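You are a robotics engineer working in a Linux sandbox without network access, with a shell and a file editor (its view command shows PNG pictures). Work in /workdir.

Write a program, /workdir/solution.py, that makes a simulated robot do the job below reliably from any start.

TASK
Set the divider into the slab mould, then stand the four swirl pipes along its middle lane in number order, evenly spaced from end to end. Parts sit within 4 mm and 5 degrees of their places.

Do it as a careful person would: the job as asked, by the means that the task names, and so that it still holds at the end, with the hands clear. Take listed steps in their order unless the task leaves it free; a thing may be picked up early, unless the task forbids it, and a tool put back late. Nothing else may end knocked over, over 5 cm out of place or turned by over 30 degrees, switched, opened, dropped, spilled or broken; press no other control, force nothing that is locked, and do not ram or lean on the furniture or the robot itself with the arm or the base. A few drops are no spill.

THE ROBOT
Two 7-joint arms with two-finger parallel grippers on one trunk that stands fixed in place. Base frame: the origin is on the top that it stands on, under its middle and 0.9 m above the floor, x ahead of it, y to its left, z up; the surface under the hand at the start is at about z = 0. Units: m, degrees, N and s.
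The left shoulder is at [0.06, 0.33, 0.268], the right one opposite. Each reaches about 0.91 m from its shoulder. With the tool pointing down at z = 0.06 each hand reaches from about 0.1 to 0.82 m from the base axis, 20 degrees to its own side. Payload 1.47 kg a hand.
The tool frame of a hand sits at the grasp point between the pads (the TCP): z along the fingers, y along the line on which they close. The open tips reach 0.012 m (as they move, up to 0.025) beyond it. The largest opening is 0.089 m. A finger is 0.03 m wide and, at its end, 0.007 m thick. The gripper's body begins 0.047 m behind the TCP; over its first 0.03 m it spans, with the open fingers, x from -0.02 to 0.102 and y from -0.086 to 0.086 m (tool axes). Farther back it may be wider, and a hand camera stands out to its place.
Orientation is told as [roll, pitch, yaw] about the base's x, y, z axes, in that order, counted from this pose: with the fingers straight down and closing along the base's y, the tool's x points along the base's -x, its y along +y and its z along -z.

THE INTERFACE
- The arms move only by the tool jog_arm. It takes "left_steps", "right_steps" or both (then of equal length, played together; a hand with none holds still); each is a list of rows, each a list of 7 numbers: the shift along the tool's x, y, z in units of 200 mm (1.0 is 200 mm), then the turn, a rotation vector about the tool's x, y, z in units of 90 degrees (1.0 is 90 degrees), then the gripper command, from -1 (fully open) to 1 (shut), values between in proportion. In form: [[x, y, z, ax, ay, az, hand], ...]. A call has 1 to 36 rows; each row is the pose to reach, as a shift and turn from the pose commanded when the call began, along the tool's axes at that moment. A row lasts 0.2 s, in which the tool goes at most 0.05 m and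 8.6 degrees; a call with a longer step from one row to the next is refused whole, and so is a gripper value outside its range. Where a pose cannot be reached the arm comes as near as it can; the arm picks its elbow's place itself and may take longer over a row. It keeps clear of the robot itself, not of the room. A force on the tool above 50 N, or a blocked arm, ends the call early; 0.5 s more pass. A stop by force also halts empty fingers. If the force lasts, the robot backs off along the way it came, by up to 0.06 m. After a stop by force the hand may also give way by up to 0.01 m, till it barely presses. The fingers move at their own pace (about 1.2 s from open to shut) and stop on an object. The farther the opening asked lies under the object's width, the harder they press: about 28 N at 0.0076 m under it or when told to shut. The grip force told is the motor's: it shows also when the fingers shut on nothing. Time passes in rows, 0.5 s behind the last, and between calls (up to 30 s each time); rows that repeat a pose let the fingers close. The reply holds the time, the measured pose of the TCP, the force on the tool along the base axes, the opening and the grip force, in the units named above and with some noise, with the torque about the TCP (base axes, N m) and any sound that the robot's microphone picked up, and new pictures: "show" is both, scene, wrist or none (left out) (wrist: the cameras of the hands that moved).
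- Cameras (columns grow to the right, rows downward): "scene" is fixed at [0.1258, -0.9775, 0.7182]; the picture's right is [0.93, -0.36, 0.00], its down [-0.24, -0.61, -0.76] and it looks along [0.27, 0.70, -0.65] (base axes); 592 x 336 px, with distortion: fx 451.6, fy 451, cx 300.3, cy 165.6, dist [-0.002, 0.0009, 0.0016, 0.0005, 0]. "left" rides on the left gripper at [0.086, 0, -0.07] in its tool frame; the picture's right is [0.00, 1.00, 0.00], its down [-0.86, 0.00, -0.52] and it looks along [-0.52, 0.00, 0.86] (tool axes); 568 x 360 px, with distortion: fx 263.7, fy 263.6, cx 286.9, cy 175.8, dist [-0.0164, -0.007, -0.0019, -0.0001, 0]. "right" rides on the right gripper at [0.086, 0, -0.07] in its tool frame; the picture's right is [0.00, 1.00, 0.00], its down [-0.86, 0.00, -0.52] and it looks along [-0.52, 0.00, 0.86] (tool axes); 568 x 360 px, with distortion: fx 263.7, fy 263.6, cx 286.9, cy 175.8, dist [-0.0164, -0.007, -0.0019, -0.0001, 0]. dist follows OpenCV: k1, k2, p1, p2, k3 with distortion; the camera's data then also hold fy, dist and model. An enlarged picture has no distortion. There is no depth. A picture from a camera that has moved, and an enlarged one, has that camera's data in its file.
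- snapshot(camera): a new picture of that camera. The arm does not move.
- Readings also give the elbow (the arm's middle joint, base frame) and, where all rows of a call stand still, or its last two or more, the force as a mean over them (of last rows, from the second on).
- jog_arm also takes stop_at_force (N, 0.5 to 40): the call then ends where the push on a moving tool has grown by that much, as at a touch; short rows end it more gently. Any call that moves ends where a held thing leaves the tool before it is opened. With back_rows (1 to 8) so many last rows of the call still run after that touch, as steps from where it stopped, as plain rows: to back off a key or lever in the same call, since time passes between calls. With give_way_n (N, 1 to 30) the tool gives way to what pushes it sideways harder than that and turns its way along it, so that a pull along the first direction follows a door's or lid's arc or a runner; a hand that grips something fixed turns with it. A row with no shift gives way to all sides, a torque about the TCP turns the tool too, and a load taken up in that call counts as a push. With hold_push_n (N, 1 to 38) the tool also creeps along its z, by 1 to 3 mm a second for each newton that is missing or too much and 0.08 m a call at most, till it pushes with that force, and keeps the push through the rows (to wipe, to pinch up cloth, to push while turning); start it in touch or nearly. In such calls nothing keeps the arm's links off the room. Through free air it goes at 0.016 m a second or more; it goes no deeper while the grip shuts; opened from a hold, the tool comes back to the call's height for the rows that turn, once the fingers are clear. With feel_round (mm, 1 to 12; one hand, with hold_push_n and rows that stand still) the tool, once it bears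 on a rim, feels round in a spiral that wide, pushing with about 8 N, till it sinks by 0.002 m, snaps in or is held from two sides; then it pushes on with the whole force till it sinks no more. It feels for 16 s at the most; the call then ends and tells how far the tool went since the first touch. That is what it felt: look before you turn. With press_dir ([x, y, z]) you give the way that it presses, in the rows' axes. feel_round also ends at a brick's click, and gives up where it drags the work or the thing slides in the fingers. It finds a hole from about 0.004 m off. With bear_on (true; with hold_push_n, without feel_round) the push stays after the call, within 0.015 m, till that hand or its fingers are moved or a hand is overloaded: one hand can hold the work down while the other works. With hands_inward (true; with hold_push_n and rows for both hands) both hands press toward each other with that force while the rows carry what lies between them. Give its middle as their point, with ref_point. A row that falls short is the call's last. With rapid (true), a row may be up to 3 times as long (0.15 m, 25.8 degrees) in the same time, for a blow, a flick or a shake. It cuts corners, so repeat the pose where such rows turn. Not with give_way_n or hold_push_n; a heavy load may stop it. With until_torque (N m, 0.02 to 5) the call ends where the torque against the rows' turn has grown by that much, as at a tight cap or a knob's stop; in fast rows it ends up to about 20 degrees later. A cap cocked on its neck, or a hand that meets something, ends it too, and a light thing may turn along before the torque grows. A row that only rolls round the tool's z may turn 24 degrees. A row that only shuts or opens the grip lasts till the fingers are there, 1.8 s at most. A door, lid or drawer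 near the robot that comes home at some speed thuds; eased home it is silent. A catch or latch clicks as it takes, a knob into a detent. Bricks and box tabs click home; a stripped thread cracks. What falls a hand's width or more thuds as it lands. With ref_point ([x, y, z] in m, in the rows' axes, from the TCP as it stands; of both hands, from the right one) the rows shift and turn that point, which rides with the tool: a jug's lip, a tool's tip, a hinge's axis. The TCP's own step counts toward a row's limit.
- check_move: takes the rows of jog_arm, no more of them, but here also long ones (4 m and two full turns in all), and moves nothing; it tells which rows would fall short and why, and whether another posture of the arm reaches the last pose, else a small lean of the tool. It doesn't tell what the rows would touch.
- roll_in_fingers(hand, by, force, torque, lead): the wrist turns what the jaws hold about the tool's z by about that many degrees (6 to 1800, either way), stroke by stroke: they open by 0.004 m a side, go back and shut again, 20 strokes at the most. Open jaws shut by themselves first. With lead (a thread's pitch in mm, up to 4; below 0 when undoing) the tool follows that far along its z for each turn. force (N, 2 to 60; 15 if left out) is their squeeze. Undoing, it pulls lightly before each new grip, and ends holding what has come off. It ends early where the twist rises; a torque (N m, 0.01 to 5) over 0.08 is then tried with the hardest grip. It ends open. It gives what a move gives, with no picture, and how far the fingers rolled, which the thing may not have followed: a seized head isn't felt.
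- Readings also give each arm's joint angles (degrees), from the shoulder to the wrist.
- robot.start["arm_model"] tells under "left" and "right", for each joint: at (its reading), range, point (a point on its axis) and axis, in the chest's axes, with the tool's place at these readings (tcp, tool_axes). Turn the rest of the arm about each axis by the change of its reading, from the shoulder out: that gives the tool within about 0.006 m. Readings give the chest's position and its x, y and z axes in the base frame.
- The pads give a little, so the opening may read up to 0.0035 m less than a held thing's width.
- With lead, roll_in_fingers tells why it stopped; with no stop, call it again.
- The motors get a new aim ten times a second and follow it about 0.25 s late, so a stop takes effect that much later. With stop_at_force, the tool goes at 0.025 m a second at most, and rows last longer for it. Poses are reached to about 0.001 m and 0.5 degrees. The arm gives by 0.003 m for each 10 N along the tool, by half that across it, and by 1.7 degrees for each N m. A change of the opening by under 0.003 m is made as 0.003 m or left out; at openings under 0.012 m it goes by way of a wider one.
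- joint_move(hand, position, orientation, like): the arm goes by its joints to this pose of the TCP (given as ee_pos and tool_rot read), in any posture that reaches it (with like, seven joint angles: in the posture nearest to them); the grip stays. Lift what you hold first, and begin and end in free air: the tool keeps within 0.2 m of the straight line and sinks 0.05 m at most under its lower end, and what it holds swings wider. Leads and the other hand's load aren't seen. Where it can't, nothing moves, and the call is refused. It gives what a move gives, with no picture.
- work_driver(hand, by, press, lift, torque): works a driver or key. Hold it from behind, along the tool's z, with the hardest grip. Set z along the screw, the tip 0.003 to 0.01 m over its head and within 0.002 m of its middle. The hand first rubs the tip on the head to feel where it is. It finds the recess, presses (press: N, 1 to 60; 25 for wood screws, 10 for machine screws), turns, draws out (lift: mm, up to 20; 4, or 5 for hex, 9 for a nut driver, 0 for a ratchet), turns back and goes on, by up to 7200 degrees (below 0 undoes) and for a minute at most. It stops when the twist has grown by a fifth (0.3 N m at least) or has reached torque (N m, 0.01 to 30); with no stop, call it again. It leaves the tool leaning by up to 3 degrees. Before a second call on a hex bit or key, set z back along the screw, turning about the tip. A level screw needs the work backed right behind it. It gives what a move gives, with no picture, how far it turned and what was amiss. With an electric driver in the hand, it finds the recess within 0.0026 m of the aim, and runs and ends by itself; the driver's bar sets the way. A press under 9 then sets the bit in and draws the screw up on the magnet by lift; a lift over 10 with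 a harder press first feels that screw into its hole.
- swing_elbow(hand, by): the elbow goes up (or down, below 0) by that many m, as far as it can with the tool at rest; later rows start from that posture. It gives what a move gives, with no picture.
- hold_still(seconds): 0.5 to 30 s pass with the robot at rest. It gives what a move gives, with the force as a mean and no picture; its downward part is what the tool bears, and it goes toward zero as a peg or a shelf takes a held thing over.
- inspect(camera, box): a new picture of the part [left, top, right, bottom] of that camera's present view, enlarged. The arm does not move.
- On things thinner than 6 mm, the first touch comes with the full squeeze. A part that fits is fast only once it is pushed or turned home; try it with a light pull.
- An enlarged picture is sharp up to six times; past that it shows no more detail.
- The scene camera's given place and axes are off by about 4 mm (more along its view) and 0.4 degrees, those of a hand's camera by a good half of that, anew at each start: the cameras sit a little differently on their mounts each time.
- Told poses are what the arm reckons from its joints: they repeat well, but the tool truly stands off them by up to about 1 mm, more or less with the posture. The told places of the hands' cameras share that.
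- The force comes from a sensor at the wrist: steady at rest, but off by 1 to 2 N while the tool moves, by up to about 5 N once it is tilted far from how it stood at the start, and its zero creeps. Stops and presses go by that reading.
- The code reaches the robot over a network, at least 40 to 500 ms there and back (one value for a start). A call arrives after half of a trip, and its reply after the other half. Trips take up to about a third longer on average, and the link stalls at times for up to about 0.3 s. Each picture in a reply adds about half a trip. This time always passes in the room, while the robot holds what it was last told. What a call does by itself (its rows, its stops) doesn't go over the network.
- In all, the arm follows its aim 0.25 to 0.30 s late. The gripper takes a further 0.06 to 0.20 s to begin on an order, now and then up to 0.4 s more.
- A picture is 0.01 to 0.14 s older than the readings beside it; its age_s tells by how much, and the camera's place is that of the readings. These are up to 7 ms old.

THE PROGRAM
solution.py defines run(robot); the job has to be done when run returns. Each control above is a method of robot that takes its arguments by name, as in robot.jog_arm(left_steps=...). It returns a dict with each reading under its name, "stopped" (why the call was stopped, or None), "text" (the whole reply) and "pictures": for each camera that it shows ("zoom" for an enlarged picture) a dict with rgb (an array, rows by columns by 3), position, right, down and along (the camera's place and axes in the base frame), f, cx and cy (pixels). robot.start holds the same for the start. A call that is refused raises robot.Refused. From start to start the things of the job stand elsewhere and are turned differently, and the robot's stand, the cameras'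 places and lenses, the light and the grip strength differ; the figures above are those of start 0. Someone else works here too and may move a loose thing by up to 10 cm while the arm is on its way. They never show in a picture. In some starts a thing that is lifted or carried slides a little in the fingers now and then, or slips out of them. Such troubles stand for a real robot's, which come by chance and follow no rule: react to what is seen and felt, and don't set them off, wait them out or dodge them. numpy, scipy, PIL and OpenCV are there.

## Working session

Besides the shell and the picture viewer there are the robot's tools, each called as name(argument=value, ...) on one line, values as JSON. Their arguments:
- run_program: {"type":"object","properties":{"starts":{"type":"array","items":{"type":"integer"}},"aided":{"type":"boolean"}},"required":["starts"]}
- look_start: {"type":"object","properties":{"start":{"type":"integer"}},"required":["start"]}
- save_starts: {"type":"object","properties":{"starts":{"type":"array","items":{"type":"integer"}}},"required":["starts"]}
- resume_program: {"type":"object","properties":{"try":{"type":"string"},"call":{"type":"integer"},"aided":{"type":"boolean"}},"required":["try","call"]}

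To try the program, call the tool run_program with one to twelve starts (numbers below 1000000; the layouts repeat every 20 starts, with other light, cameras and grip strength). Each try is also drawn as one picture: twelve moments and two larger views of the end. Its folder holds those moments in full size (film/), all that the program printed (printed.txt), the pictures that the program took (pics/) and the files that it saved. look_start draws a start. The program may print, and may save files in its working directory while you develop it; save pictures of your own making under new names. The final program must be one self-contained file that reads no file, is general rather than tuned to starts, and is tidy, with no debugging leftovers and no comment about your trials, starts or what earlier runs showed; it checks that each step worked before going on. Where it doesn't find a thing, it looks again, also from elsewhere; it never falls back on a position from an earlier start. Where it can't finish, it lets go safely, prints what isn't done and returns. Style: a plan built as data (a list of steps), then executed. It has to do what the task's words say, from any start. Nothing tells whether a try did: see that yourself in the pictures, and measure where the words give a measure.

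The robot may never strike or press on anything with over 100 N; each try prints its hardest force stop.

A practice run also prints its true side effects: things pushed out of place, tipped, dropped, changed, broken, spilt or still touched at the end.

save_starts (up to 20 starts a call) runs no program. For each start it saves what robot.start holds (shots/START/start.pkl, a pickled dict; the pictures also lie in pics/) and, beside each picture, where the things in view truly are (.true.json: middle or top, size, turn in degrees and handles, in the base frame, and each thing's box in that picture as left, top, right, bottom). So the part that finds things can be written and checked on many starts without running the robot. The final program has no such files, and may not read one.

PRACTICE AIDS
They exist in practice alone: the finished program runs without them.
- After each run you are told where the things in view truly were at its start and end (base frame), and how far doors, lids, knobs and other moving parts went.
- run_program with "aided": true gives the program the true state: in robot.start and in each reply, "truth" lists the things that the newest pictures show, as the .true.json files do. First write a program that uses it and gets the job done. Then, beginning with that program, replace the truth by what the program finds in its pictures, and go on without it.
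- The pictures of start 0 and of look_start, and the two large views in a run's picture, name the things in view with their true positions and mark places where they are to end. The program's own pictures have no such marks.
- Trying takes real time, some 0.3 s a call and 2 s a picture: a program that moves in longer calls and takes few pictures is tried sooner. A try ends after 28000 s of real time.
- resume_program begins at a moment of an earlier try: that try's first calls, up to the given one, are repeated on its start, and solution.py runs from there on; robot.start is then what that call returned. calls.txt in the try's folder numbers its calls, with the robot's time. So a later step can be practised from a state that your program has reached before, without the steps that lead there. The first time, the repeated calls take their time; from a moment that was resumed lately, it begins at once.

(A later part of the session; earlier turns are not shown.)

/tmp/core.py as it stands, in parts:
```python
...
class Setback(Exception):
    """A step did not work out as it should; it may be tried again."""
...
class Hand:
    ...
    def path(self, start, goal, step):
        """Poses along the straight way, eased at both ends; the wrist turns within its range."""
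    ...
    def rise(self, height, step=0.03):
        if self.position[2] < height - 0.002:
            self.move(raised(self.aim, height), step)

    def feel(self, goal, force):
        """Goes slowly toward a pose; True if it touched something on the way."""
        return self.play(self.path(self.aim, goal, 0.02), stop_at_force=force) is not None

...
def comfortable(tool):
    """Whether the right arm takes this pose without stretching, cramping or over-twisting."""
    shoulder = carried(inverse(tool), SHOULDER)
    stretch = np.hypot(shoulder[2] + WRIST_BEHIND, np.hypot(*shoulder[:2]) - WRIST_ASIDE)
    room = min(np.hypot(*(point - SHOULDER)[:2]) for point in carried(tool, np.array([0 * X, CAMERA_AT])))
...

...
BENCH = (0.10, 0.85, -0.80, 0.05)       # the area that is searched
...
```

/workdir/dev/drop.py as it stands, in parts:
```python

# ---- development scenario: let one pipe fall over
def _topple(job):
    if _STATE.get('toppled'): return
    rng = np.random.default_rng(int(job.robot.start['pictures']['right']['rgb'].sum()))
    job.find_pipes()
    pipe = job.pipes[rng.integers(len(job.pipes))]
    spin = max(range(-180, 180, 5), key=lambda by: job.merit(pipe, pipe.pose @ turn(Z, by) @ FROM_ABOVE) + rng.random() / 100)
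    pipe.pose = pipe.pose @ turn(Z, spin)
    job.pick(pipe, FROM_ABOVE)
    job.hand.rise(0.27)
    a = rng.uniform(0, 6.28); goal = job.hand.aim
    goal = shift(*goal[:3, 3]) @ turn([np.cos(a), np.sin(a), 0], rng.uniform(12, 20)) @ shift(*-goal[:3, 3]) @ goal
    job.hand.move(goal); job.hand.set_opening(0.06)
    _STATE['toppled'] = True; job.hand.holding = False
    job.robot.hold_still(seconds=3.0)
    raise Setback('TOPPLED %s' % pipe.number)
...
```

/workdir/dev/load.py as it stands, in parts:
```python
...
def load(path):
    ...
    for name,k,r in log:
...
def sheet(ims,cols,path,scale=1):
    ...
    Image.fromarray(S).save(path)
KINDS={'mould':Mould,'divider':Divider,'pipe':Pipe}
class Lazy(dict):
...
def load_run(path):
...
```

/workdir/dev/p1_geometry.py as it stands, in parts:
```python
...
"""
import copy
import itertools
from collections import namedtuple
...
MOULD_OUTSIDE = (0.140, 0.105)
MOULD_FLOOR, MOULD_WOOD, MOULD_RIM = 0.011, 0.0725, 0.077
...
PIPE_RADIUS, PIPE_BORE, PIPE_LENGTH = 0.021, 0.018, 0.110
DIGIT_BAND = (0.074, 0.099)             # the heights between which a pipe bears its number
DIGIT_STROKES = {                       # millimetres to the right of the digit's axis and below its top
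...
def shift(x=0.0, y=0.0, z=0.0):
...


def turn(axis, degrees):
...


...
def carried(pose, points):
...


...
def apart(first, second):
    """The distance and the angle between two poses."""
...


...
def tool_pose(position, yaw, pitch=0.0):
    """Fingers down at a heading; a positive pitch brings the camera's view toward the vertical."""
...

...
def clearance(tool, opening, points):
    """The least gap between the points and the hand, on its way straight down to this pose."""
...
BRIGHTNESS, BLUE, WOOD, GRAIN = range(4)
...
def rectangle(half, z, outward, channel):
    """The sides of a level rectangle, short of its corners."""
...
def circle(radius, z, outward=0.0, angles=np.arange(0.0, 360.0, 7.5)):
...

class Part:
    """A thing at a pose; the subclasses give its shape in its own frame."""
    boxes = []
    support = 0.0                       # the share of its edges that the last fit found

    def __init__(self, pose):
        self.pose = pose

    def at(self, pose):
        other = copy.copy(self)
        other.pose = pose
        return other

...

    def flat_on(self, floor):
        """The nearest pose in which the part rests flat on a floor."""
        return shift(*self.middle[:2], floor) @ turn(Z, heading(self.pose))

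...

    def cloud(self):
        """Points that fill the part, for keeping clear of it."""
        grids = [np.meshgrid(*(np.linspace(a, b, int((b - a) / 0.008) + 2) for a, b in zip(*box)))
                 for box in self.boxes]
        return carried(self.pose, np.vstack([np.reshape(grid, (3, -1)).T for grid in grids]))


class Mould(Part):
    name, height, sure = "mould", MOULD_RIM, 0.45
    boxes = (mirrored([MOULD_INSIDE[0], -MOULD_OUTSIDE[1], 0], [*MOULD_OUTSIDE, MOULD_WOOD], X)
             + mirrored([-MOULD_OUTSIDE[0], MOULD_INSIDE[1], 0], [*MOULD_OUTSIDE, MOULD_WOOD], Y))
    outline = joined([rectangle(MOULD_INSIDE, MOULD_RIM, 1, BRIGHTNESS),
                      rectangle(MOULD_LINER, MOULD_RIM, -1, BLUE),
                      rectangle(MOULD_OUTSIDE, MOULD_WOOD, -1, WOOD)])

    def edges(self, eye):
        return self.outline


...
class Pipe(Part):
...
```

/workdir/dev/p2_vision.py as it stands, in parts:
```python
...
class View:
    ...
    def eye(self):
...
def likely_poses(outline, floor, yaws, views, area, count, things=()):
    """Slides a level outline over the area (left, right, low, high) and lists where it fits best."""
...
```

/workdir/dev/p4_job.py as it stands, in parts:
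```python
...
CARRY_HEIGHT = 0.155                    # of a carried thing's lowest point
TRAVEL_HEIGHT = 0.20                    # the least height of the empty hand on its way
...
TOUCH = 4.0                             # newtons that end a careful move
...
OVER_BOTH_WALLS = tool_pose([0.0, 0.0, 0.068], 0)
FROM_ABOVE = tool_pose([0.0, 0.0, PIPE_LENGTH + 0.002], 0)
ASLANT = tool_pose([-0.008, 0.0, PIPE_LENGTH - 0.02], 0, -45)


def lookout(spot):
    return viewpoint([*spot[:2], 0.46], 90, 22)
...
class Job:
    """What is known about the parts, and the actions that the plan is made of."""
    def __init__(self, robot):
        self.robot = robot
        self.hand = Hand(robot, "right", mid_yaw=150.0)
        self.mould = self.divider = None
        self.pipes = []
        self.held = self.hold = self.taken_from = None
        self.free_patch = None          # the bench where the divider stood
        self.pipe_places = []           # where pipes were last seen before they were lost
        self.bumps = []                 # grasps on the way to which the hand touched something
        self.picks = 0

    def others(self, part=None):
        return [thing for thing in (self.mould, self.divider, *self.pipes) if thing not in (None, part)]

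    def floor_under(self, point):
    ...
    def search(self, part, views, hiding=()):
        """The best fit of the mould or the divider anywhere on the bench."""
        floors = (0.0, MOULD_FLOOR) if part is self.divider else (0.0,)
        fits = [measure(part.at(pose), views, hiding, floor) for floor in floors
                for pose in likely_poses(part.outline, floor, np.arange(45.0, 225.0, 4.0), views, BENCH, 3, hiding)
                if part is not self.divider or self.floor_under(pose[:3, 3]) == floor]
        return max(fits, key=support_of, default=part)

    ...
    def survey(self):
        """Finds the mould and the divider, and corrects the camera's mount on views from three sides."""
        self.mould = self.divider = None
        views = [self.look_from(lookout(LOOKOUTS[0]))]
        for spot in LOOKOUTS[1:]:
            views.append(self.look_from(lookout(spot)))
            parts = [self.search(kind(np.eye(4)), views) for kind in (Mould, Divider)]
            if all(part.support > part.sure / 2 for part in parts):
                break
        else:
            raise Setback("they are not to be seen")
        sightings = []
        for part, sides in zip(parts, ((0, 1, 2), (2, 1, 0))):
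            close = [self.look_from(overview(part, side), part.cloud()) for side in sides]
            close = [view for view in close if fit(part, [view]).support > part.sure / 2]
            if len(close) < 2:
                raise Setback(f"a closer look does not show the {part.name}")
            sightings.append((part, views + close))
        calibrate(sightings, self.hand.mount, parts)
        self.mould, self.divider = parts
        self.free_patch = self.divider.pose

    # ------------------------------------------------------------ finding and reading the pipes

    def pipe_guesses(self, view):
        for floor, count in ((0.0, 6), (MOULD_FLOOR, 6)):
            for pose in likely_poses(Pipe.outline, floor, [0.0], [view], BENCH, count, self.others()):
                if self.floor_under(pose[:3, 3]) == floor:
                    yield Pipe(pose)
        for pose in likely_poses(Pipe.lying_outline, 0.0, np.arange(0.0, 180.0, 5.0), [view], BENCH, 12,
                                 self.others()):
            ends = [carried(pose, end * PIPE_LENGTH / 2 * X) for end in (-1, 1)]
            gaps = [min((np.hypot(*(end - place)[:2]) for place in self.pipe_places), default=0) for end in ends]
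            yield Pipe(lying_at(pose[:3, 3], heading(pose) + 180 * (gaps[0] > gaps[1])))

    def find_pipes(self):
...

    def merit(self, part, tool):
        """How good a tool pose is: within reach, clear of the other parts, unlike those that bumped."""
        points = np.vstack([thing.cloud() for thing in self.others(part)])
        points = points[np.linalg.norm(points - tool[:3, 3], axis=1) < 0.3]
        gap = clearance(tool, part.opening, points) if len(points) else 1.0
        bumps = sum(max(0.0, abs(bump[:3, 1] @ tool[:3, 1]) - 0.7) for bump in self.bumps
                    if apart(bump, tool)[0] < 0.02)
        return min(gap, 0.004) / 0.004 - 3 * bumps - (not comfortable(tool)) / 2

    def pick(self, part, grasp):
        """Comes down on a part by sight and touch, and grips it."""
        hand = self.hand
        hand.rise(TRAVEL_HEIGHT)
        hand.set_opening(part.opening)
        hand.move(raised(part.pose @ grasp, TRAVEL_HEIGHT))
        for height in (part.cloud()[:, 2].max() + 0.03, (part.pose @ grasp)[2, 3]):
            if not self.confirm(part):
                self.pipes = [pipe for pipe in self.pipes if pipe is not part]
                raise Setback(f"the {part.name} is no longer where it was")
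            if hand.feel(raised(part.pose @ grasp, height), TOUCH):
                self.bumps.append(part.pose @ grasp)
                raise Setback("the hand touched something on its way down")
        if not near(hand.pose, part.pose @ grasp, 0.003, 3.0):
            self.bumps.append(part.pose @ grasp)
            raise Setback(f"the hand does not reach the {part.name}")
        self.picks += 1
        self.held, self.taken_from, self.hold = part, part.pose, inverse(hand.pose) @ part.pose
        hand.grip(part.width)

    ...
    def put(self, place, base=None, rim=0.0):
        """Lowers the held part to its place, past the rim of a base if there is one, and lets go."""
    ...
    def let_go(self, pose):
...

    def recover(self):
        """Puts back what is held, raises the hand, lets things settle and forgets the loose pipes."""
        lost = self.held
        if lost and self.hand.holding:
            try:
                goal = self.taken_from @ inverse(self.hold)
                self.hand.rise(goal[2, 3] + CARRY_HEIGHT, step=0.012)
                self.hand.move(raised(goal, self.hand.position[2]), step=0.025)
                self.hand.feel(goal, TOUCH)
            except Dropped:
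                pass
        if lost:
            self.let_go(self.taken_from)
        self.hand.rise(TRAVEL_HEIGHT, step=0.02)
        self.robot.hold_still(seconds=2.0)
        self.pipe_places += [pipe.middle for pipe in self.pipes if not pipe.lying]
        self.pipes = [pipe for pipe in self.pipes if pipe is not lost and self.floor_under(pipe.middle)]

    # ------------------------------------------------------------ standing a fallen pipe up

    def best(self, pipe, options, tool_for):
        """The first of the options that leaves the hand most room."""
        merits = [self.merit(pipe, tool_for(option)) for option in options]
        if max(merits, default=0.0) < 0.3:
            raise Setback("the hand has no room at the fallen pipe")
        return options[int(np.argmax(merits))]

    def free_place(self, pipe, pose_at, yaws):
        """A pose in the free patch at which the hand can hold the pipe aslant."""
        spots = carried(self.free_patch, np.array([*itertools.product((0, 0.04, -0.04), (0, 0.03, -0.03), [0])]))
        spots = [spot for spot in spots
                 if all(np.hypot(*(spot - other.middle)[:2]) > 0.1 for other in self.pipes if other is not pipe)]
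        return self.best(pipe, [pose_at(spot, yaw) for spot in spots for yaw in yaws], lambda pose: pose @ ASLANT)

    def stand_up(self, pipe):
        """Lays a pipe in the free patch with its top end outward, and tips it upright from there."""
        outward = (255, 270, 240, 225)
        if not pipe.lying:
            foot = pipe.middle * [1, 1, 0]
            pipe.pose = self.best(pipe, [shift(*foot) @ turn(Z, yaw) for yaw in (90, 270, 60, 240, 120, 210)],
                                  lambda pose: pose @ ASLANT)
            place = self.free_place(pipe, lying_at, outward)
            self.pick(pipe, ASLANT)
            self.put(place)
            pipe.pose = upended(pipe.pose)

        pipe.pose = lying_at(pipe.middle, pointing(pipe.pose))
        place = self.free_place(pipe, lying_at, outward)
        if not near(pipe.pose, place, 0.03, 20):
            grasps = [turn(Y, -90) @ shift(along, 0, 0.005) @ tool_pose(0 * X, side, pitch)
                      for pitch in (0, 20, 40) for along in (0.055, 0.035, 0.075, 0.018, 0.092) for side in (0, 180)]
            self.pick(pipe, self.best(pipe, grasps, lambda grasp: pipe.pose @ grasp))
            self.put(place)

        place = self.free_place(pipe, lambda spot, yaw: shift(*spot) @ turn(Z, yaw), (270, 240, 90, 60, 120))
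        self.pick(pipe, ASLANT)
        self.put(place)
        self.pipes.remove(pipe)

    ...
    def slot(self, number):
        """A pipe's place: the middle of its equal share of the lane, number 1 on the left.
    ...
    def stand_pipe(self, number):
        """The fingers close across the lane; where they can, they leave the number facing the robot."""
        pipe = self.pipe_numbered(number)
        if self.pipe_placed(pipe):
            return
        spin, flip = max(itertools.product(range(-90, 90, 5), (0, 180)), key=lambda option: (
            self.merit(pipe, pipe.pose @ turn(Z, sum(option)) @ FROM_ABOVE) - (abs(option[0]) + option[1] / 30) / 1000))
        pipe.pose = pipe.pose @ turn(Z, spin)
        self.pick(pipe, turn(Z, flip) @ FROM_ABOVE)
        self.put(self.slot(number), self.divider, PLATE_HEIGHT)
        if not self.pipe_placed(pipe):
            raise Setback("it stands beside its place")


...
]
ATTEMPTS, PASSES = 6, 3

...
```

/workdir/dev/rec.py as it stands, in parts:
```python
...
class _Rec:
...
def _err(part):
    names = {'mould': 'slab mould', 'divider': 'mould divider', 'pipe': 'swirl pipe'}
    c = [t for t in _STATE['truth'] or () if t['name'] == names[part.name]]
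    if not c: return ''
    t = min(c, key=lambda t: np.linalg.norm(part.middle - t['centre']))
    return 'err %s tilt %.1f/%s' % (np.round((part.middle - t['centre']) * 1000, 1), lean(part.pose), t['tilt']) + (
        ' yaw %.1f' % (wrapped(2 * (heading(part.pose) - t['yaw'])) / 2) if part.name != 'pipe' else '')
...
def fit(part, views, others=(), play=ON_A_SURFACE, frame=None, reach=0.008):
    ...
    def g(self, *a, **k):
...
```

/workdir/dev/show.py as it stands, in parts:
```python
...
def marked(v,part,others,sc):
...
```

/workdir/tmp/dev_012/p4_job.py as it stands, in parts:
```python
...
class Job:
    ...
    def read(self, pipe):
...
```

```bash
cd /workdir && sed -n '/^\[165/,/^\[171/p' runs/014_start18/trace.txt | grep -v "locate" | cut -c1-150 | tail -6; python3 - <<'EOF'
import sys; sys.path.insert(0,'dev')
from show import *
s,log,fits,V=load_run('runs/014_start18')
for n in (166,168,170,171,210,212,214):
    r=log[n-1][2]; print(n,log[n-1][0],r.get('right_ee_pos'),r.get('right_tool_rot'),r.get('right_wrist_force'),r.get('right_grip_width'))
for n in (167,169,174,211,213,218):
    if n in V: print(n,[(t['centre'],t['tilt'],t['yaw']) for t in V[n].truth if t['name']=='swirl pipe' and t['centre'][2]<0.04])
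ims=[]
for n in (169,213,218):
    f=[g for g in fits if g[0]==n and g[2]=='pipe']
    f=max(f,key=lambda g:g[5]) if f else None
    ims.append(marked(V[n],Pipe(f[4]),[],0.8) if f else cv2.resize(V[n].rgb,None,fx=.8,fy=.8))
sheet(ims,3,'tmp/a.png')
EOF
```

```text
[590 1102.4]   fit measure<confirm divider [ 0.2644 -0.4482  0.061 ]  sup 0.82 moved 0.1 err [-0.6  0.8  0. ] tilt 0.0/0 yaw -0.1
[591 1102.4]   fit measure<confirm pipe [ 0.2651 -0.48    0.066 ]  sup 0.99 moved 0.1 err [-0.9 -0.  -0. ] tilt 0.0/0
[591 1102.4] pipe_numbered  4
[593 1104.5]   fit measure<confirm mould [ 0.2646 -0.4495  0.0385]  sup 0.94 moved 0.2 err [-0.4  0.5 -0.5] tilt 0.0/0 yaw -0.1
[595 1106.0]   fit measure<confirm divider [ 0.2646 -0.4482  0.061 ]  sup 0.84 moved 0.2 err [-0.4  0.8  0. ] tilt 0.0/0 yaw -0.1
[596 1106.0]   fit measure<confirm pipe [ 0.2648 -0.5404  0.066 ]  sup 1.00 moved 0.1 err [-0.2  0.6 -0. ] tilt 0.0/0
166 jog_arm [0.5923, -0.376, 0.1998] [0.1, 19.9, 156.5] [-0.2, 0.1, 0.2] 0.0524
168 jog_arm [0.5918, -0.377, 0.0714] [0.0, 20.0, 156.4] [-0.1, 0.0, 0.1] 0.0524
170 jog_arm [0.5923, -0.3766, 0.0269] [0.0, 20.0, 156.4] [-0.2, -0.2, 0.3] 0.0524
171 jog_arm [0.592, -0.3771, 0.2004] [-0.1, 20.0, 156.4] [-0.3, -0.1, 0.2] 0.0524
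210 jog_arm [0.6262, -0.3892, 0.1993] [0.0, 40.1, 156.6] [-0.3, 0.0, 0.2] 0.0524
212 jog_arm [0.6253, -0.3897, 0.0724] [0.0, 40.1, 156.5] [-0.2, 0.0, 0.2] 0.0524
214 jog_arm [0.6262, -0.3909, 0.0275] [-0.1, 40.1, 156.5] [-0.4, -0.3, 0.7] 0.0524
167 [([0.626, -0.39, 0.021], 90, 66.0)]
169 [([0.626, -0.39, 0.021], 90, 66.0)]
174 [([0.626, -0.39, 0.021], 90, 66.0)]
211 [([0.626, -0.39, 0.021], 90, 66.0)]
213 [([0.626, -0.39, 0.021], 90, 66.0)]
218 [([0.626, -0.39, 0.021], 90, 66.0)]
```

View /workdir/tmp/a.png

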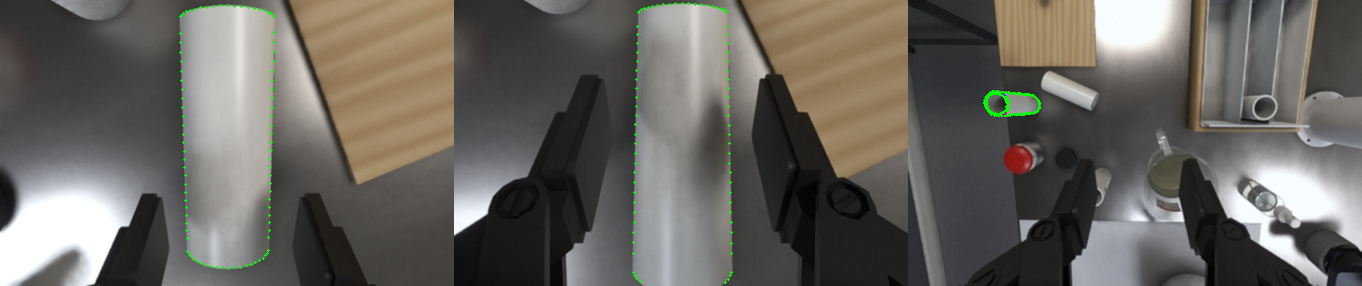

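```bash
cd /workdir && cat > dev/sup.py <<'EOF'
import sys,re,glob,collections,numpy as np
G=collections.defaultdict(list)
for a in sys.argv[1:]:
  for p in sorted(glob.glob('runs/%s*/trace.txt'%a)):
    for l in open(p):
        m=re.match(r'\[ *(\d+) .*fit (\S+) (\w+) \[(.*?)\] (lying)?.*sup (\S+) moved (\S+)(?: err \[(.*?)\])?',l)
        if not m: continue
        e=np.linalg.norm(np.array(m[8].split(),float)) if m[8] else 999
        G[m[3]+('-lying' if m[5] else ''),m[2]].append((float(m[6]),round(e,1),p.split('/')[1],int(m[1])))
for k,rs in sorted(G.items()):
    t=sorted(r for r in rs if r[1]<4); f=sorted((r for r in rs if r[1]>8),reverse=True)
    pr=lambda a,q: np.percentile([r[0] for r in a],q).round(2) if a else ''
    sh=lambda a: ' '.join('%s/%d:%.2f(%.0f)'%(r[2].replace('_start','.'),r[3],r[0],r[1]) for r in a[:3])
    print(*k,'| T',len(t),pr(t,[0,5,50]),sh(t),'| F',len(f),sh(f))
EOF
python3 dev/sup.py 014 | grep pipe
```

```text
pipe find_pipes<g | T 109 [0.52 0.57 0.89] 014.16/108:0.52(2) 014.16/63:0.53(2) 014.16/87:0.56(2) | F 136 014.16/272:0.65(177) 014.15/143:0.60(43) 014.15/191:0.60(42)
pipe measure<confirm | T 272 [0.64 0.82 0.95] 014.18/443:0.64(1) 014.18/443:0.65(1) 014.18/443:0.65(1) | F 399 014.16/264:0.52(181) 014.18/336:0.52(178) 014.15/266:0.51(272)
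pipe watch<carry | T 25 [0.48 0.53 0.8 ] 014.18/450:0.48(3) 014.16/296:0.50(3) 014.18/450:0.63(1) | F 26 014.18/450:0.35(13) 014.18/450:0.31(44) 014.18/450:0.30(44)
pipe watch<line_up | T 71 [0.4  0.68 0.84] 014.16/300:0.40(2) 014.15/467:0.54(2) 014.15/467:0.54(2) | F 58 014.18/429:0.28(43) 014.16/300:0.28(10) 014.16/300:0.27(39)
pipe-lying find_pipes<g | T 13 [0.51 0.56 0.68] 014.18/259:0.51(2) 014.15/144:0.60(1) 014.15/192:0.61(1) | F 289 014.18/309:0.64(102) 014.15/284:0.58(111) 014.17/97:0.57(133)
pipe-lying measure<confirm | T 131 [0.55 0.61 0.83] 014.15/350:0.55(1) 014.15/350:0.55(1) 014.15/199:0.57(1) | F 504 014.17/158:0.68(276) 014.18/310:0.63(104) 014.18/310:0.63(104)
pipe-lying watch<carry | T 8 [0.85 0.85 0.9 ] 014.16/247:0.85(0) 014.15/335:0.85(2) 014.16/224:0.86(2) | F 0 
pipe-lying watch<line_up | T 12 [0.73 0.74 0.89] 014.16/229:0.73(1) 014.16/229:0.74(1) 014.16/235:0.86(1) | F 8 014.16/229:0.37(8) 014.16/229:0.34(33) 014.16/229:0.30(32)
```

```bash
cd /workdir && python3 dev/show.py 0.8 3 014_start15 350p 199p 014_start17 158p 014_start18 310p 450p 443p 014_start16 296p 300p 300p-
```

```text
(no output)
```

View /workdir/tmp/a.png

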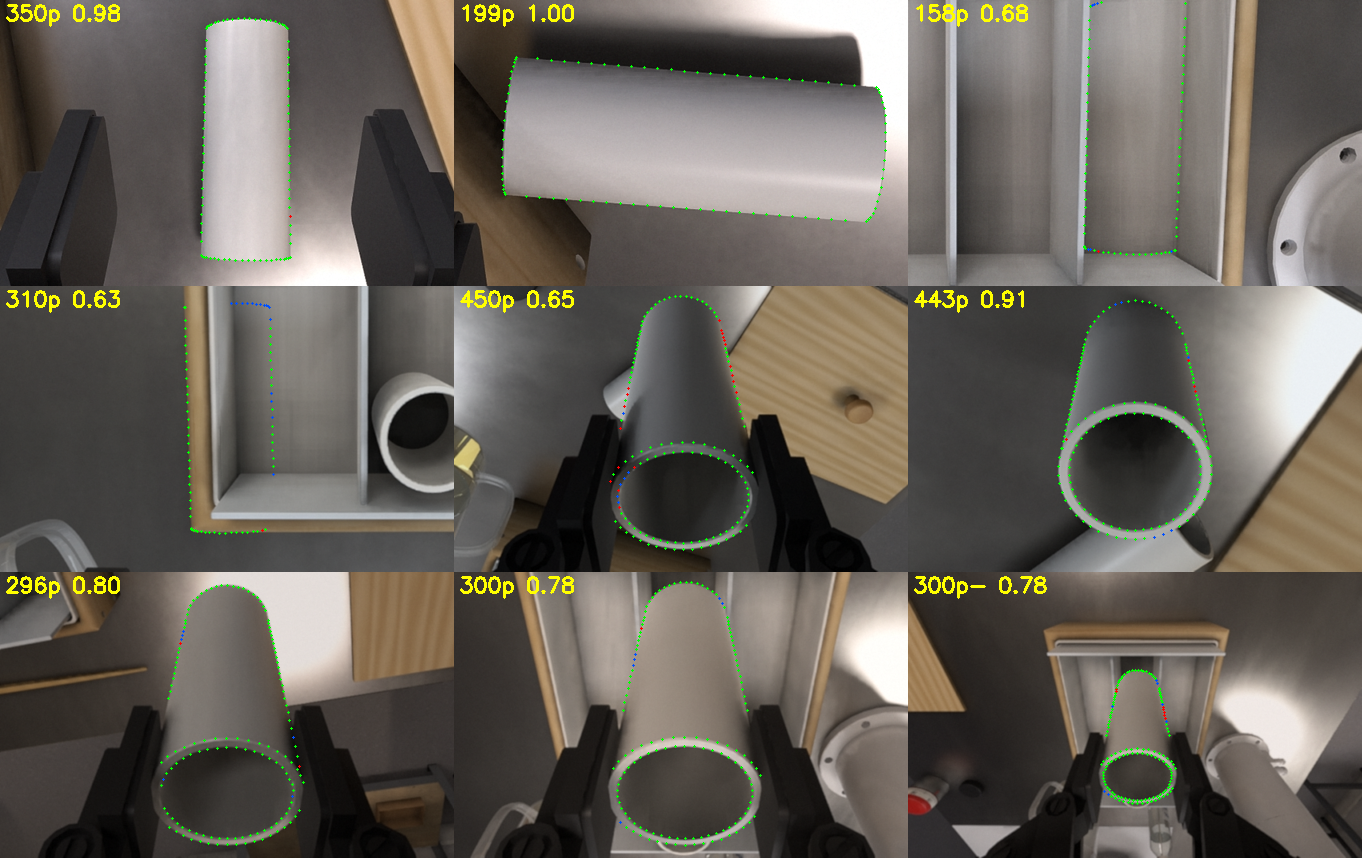

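```bash
cd /workdir && cat > dev/t12.py <<'EOF'
from show import *
import glob
class Jug(Part):
    name, height, sure = "jug", 0.135, 0.5
    outline = circle(float(sys.argv[1]), 0.135, angles=np.arange(0,360,4.0))
    def edges(self, eye): return self.outline
ims=[]
for path in sorted(glob.glob('runs/013*'))[:12]:
    s,log,fits,V=load_run(path); n=[f[0] for f in fits if f[1].startswith('find_pipes')]
    n=n[0] if n else sorted(V)[1]; v=V[n]
    t=[t for t in s['truth'] if t['name']=='lye jug'][0]
    fs=[fit(Jug(p),[v]) for p in likely_poses(Jug.outline,0.0,[0.0],[v],BENCH,4)]
    print(path[14:],[(np.round((f.middle-t['centre'])[:2]*1000).tolist(),round(float(f.support),2)) for f in fs])
    if len(ims)<2: ims.append(marked(v,max(fs,key=support_of),[],1.2))
sheet(ims,2,'tmp/a.png')
EOF
python3 dev/t12.py 0.0645
```

```text
1 [([-6.0, 14.0], 0.55), ([187.0, -129.0], 0.18), ([206.0, -128.0], 0.31), ([141.0, -123.0], 0.28)]
10 [([160.0, -127.0], 0.28), ([-5.0, 15.0], 0.55), ([111.0, 14.0], 0.31), ([235.0, -22.0], 0.38)]
11 [([-3.0, 13.0], 0.65), ([-43.0, -144.0], 0.43), ([-38.0, 257.0], 0.91), ([-282.0, -40.0], 0.43)]
12 [([-6.0, 14.0], 0.71), ([-26.0, 259.0], 0.9), ([37.0, -164.0], 0.27), ([220.0, -113.0], 0.27)]
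13 [([116.0, 10.0], 0.35), ([-7.0, 13.0], 0.43), ([222.0, -128.0], 0.34), ([200.0, -88.0], 0.26)]
14 [([-7.0, 12.0], 0.56), ([224.0, -190.0], 0.24), ([223.0, -129.0], 0.29), ([-36.0, -155.0], 0.38)]
19 [([-7.0, 11.0], 0.56), ([23.0, -252.0], 0.55), ([197.0, -130.0], 0.24), ([30.0, -190.0], 0.36)]
2 [([-8.0, 10.0], 0.47), ([222.0, -131.0], 0.32), ([196.0, -80.0], 0.24), ([-37.0, -155.0], 0.37)]
3 [([-7.0, 12.0], 0.65), ([48.0, -171.0], 0.3), ([163.0, -116.0], 0.34), ([-27.0, 256.0], 0.92)]
5 [([-5.0, 13.0], 0.52), ([162.0, -121.0], 0.36), ([203.0, -129.0], 0.28), ([111.0, -38.0], 0.35)]
6 [([-6.0, 13.0], 0.66), ([35.0, -110.0], 0.38), ([150.0, -123.0], 0.4), ([206.0, -130.0], 0.33)]
8 [([-0.0, 17.0], 0.53), ([222.0, -86.0], 0.32), ([224.0, -128.0], 0.29), ([196.0, -128.0], 0.28)]
```

View /workdir/tmp/a.png

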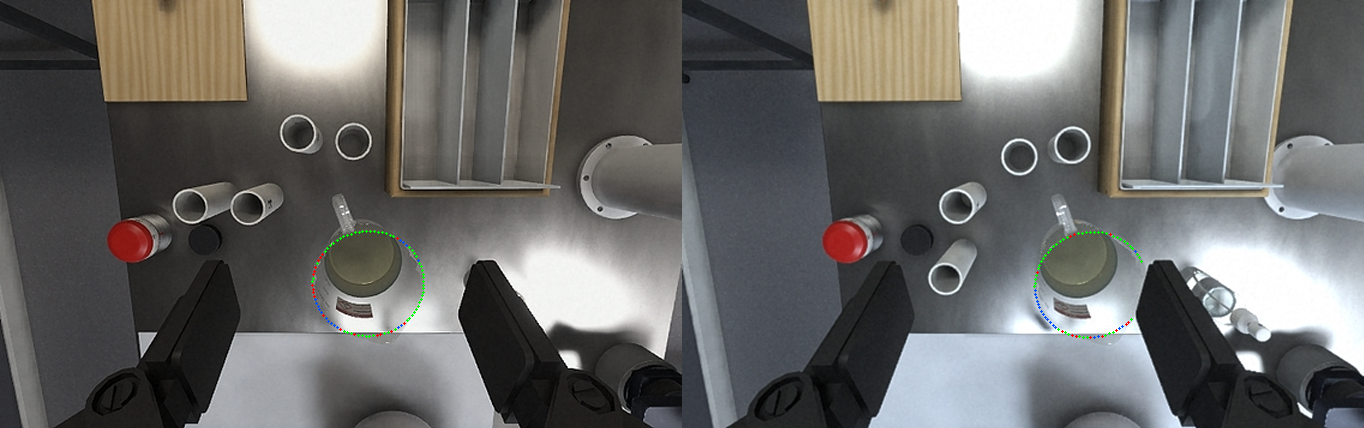

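```bash
cd /workdir && cat > dev/t12.py <<'EOF'
from show import *
import glob
class Jug(Part):
    name, height, sure = "jug", 0.135, 0.5
    outline = circle(float(sys.argv[1]), 0.135, angles=np.arange(0,360,4.0))
    def edges(self, eye): return self.outline
ims=[]
for path in sorted(glob.glob('runs/013*'))[:12]:
    s,log,fits,V=load_run(path); ks=sorted(V); vs=[V[k] for k in ks[:8]]
    t=[t for t in s['truth'] if t['name']=='lye jug'][0]
    hide=[KINDS[n]([f for f in fits if f[2]==n and f[0]<22][-1][4]) for n in ('mould','divider')]
    fs=[fit(Jug(p),vs,hide) for p in likely_poses(Jug.outline,0.0,[0.0],vs,BENCH,4,hide)]
    print(path[14:],[(np.round((f.middle-t['centre'])[:2]*1000).tolist(),round(float(f.support),2)) for f in fs])
    if not ims: ims=[marked(v,max(fs,key=support_of),[],0.6) for v in vs]
sheet(ims,4,'tmp/a.png')
EOF
python3 dev/t12.py 0.0645
```

```text
1 [([-7.0, 15.0], 0.61), ([189.0, -127.0], 0.18), ([186.0, -397.0], 0.15), ([13.0, -386.0], 0.28)]
10 [([-2.0, 19.0], 0.55), ([94.0, -177.0], 0.33), ([111.0, -50.0], 0.31), ([114.0, 16.0], 0.26)]
11 [([-7.0, 11.0], 0.56), ([185.0, -299.0], 0.15), ([184.0, -241.0], 0.17), ([101.0, -385.0], 0.3)]
12 [([-6.0, 10.0], 0.6), ([34.0, -169.0], 0.36), ([30.0, -149.0], 0.31), ([158.0, -171.0], 0.24)]
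13 [([-7.0, 12.0], 0.51), ([116.0, 10.0], 0.27), ([12.0, -76.0], 0.26), ([191.0, -130.0], 0.22)]
14 [([-1.0, 7.0], 0.33), ([169.0, -131.0], 0.28), ([220.0, -230.0], 0.19), ([219.0, -195.0], 0.19)]
19 [([-6.0, 13.0], 0.46), ([15.0, -388.0], 0.27), ([201.0, -132.0], 0.21), ([-40.0, -106.0], 0.27)]
2 [([6.0, 6.0], 0.39), ([12.0, -387.0], 0.23), ([147.0, -129.0], 0.34), ([218.0, -130.0], 0.31)]
3 [([-9.0, 12.0], 0.55), ([45.0, -171.0], 0.36), ([35.0, -115.0], 0.32), ([-31.0, -65.0], 0.25)]
5 [([201.0, -131.0], 0.31), ([130.0, 10.0], 0.38), ([-7.0, 10.0], 0.52), ([165.0, -175.0], 0.23)]
6 [([-6.0, 13.0], 0.64), ([186.0, -397.0], 0.13), ([13.0, -385.0], 0.3), ([205.0, -127.0], 0.26)]
8 [([197.0, -132.0], 0.21), ([-7.0, -163.0], 0.31), ([81.0, -81.0], 0.32), ([1.0, 14.0], 0.51)]
```

View /workdir/tmp/a.png

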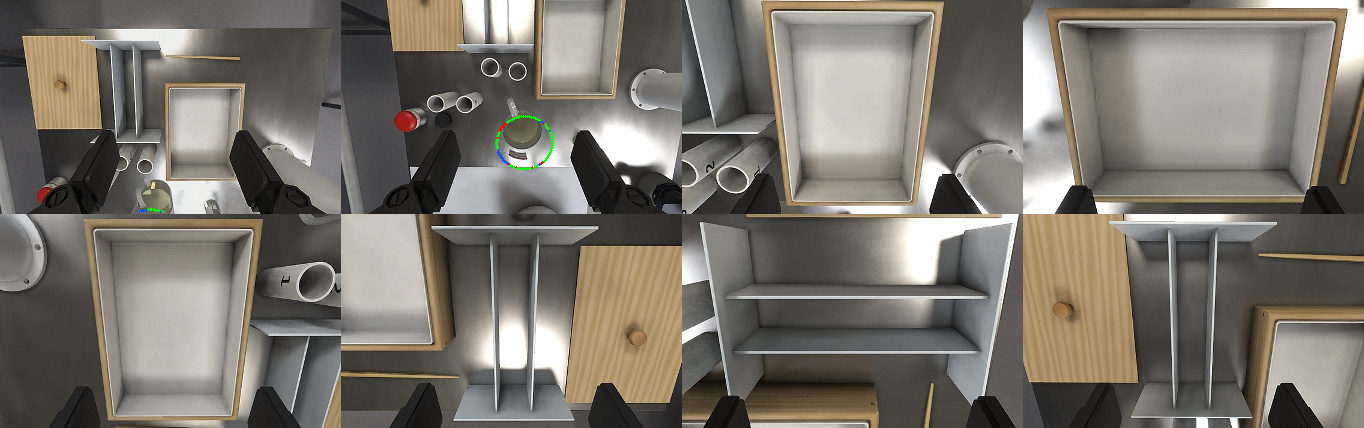

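```bash
cd /workdir && python3 - <<'EOF'
p='dev/p1_geometry.py'; s=open(p).read()
s=s.replace("import copy\n","import contextlib\nimport copy\n")
s=s.replace("DIGIT_BAND = ","JUG_RADIUS, JUG_HEIGHT = 0.0645, 0.135  # of the lye jug's rim\nDIGIT_BAND = ")
s=s.replace("""    boxes = []
    support = 0.0 ""","""    boxes = []
    yaws = np.arange(45.0, 225.0, 4.0)  # the headings at which it is searched for
    support = 0.0 """)
s=s.replace('''    def flat_on(self, floor):
        """The nearest pose''','''    def edges(self, eye):
        return self.outline

    def flat_on(self, floor):
        """The nearest pose''')
s=s.replace('''                      rectangle(MOULD_OUTSIDE, MOULD_WOOD, -1, WOOD)])

    def edges(self, eye):
        return self.outline
''','''                      rectangle(MOULD_OUTSIDE, MOULD_WOOD, -1, WOOD)])
''')
s=s.replace('''    def cloud(self):
        rings = [circle(PIPE_RADIUS, z, angles=np.arange(0, 360, 15)).points
                 for z in np.linspace(0, PIPE_LENGTH, 14)]
        return carried(self.pose, np.vstack(rings))
''','''    def cloud(self):
        return carried(self.pose, tube(PIPE_RADIUS, PIPE_LENGTH))


class Jug(Part):
    """The clear jug that stands among the pipes; it is only kept clear of."""
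    name, height, sure, yaws = "jug", JUG_HEIGHT, 0.3, [0.0]
    outline = circle(JUG_RADIUS, JUG_HEIGHT, angles=np.arange(0.0, 360.0, 4.0))

    def cloud(self):
        return carried(self.pose, tube(JUG_RADIUS + 0.008, JUG_HEIGHT + 0.004))
''')
s=s.replace('''class Part:
''','''def tube(radius, height):
    """Points on the wall of an upright tube."""
    angles = np.arange(0.0, 360.0, np.degrees(0.006 / radius))
    return np.vstack([circle(radius, z, angles=angles).points for z in np.linspace(0.0, height, 14)])


class Part:
''')
open(p,'w').write(s)

p='dev/p4_job.py'; s=open(p).read()
s=s.replace("""FROM_ABOVE = tool_pose([0.0, 0.0, PIPE_LENGTH + 0.002], 0)
ASLANT = tool_pose([-0.008, 0.0, PIPE_LENGTH - 0.02], 0, -45)
""","""FROM_ABOVE = tool_pose([0.0, 0.0, PIPE_LENGTH + 0.002], 0)
ASLANT = tool_pose([-0.010, 0.0, PIPE_LENGTH - 0.02], 0, -45)
WHILE_LYING = [turn(Y, -90) @ tool_pose([along, 0.0, 0.009], side, pitch)
               for pitch in (0, 20, 40) for along in (0.055, 0.035, 0.075, 0.018, 0.092) for side in (0, 180)]
""")
s=s.replace("self.mould = self.divider = None\n        self.pipes","self.mould = self.divider = self.jug = None\n        self.pipes")
s=s.replace("for thing in (self.mould, self.divider, *self.pipes) if","for thing in (self.mould, self.divider, self.jug, *self.pipes) if")
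s=s.replace('"""The best fit of the mould or the divider anywhere on the bench."""','"""The best fit of a part anywhere on the bench; the divider may also stand in the mould."""')
s=s.replace("floor, np.arange(45.0, 225.0, 4.0), views, BENCH, 3, hiding)","floor, part.yaws, views, BENCH, 3, hiding)")
s=s.replace("""        self.free_patch = self.divider.pose
""","""        self.free_patch = self.divider.pose
        jug = self.search(Jug(np.eye(4)), views, parts)
        self.jug = jug if jug.support > jug.sure else None
""")
s=s.replace("""            ends = [carried(pose, end * PIPE_LENGTH / 2 * X) for end in (-1, 1)]
""","""            ends = [carried(pose, end * PIPE_LENGTH / 2 * X) for end in (-1, 1)]
            if any(self.floor_under(end) for end in ends):
                continue
""")
a=s.index("    def merit(self"); b=s.index("    def pick(self")
s=s[:a]+'''    def best(self, part, options, tool_for):
        """The first of the options that is in reach, clear of the other parts and unlike those that bumped."""
        points = np.vstack([thing.cloud() for thing in self.others(part)])

        def room(tool):
            close = points[np.linalg.norm(points - tool[:3, 3], axis=1) < 0.3]
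            return min(clearance(tool, part.opening, close) / 0.004, 1.0) if len(close) else 1.0

        def merit(option):
            tool = tool_for(option)
            bumps = sum(max(0.0, abs(bump[:3, 1] @ tool[:3, 1]) - 0.7) for bump in self.bumps
                        if apart(bump, tool)[0] < 0.012)
            return room(tool) - 3 * bumps - (not comfortable(tool)) / 2

        choice = max(options, key=merit, default=None)
        if choice is None or room(tool_for(choice)) < 0.2:
            raise Setback(f"the hand has no room at the {part.name}")
        return choice

'''+s[b:]
a=s.index("    def best(self, pipe, options"); b=s.index("    def free_place(self")
s=s[:a]+s[b:]
s=s.replace("""            grasps = [turn(Y, -90) @ shift(along, 0, 0.005) @ tool_pose(0 * X, side, pitch)
                      for pitch in (0, 20, 40) for along in (0.055, 0.035, 0.075, 0.018, 0.092) for side in (0, 180)]
            self.pick(pipe, self.best(pipe, grasps, lambda grasp: pipe.pose @ grasp))
""","""            self.pick(pipe, self.best(pipe, WHILE_LYING, lambda grasp: pipe.pose @ grasp))
""")
a=s.index("        spin, flip = max("); b=s.index("        self.put(self.slot(number)")
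s=s[:a]+'''        grasps = [(spin, turn(Z, side) @ FROM_ABOVE @ turn(Y, pitch))
                  for pitch in (0, 20) for spin in sorted(range(-90, 90, 5), key=abs) for side in (0, 180)]
        spin, grasp = self.best(pipe, grasps, lambda option: pipe.pose @ turn(Z, option[0]) @ option[1])
        pipe.pose = pipe.pose @ turn(Z, spin)
        self.pick(pipe, grasp)
'''+s[b:]
a=s.index("    def recover(self"); b=s.index("    # ------------------------------------------------------------ standing a fallen")
s=s[:a]+'''    def recover(self):
        """Puts back what is held, raises the hand, lets things settle and forgets the loose pipes."""
        lost = self.held
        with contextlib.suppress(Setback, self.robot.Refused):
            if self.hand.holding:
                self.put(self.taken_from)
        with contextlib.suppress(Setback, self.robot.Refused):
            if self.hand.holding:
                self.hand.feel(shift(z=-CARRY_HEIGHT) @ self.hand.aim, TOUCH)
        with contextlib.suppress(Setback, self.robot.Refused):
            if self.held:
                self.let_go(self.taken_from)
            self.hand.rise(TRAVEL_HEIGHT, step=0.02)
            self.robot.hold_still(seconds=2.0)
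        self.pipe_places += [pipe.middle for pipe in self.pipes if not pipe.lying]
        self.pipes = [pipe for pipe in self.pipes if pipe is not lost and self.floor_under(pipe.middle)]

'''+s[b:]
s=s.replace("ATTEMPTS, PASSES = 6, 3","ATTEMPTS, PASSES = 10, 3")
open(p,'w').write(s)

p='dev/drop.py'; s=open(p).read()
s=s.replace("    spin = max(range(-180, 180, 5), key=lambda by: job.merit(pipe, pipe.pose @ turn(Z, by) @ FROM_ABOVE) + rng.random() / 100)\n","    spin = job.best(pipe, list(rng.permutation(np.arange(-180, 180, 5))), lambda by: pipe.pose @ turn(Z, by) @ FROM_ABOVE)\n")
open(p,'w').write(s)
p='dev/rec.py'; s=open(p).read()
s=s.replace("'pipe': 'swirl pipe'}","'pipe': 'swirl pipe', 'jug': 'lye jug'}")
open(p,'w').write(s)
p='dev/load.py'; s=open(p).read()
s=s.replace("'pipe':Pipe}","'pipe':Pipe,'jug':Jug}")
open(p,'w').write(s)
EOF
python3 - <<'EOF'
import sys; sys.path.insert(0,'/workdir/dev')
from load import *
print(np.allclose(FROM_ABOVE@turn(Y,20), tool_pose([0,0,PIPE_LENGTH+.002],0,20)))
import glob
for path in sorted(glob.glob('/workdir/runs/013*')):
    s,log,fits,V=load_run(path); ks=sorted(V); vs=[V[k] for k in ks[:2]]
    t=[t for t in s['truth'] if t['name']=='lye jug'][0]
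    hide=[KINDS[n]([f for f in fits if f[2]==n and f[0]<22][-1][4]) for n in ('mould','divider')]
    j=Job.__new__(Job); j.divider=None; f=j.search(Jug(np.eye(4)),vs,hide)
    print((np.round((f.middle-t['centre'])[:2]*1000).tolist(),round(float(f.support),2)),end=' ')
EOF
```

```text
True
([-7.0, 15.0], 0.6) ([-1.0, 19.0], 0.52) ([-7.0, 11.0], 0.57) ([-6.0, 10.0], 0.61) ([-96.0, -199.0], 0.42) ([1.0, 6.0], 0.34) ([-4.0, 14.0], 0.45) ([7.0, 7.0], 0.38) ([-9.0, 12.0], 0.55) ([-95.0, -198.0], 0.41) ([-6.0, 13.0], 0.67) ([29.0, -169.0], 0.34) 
```

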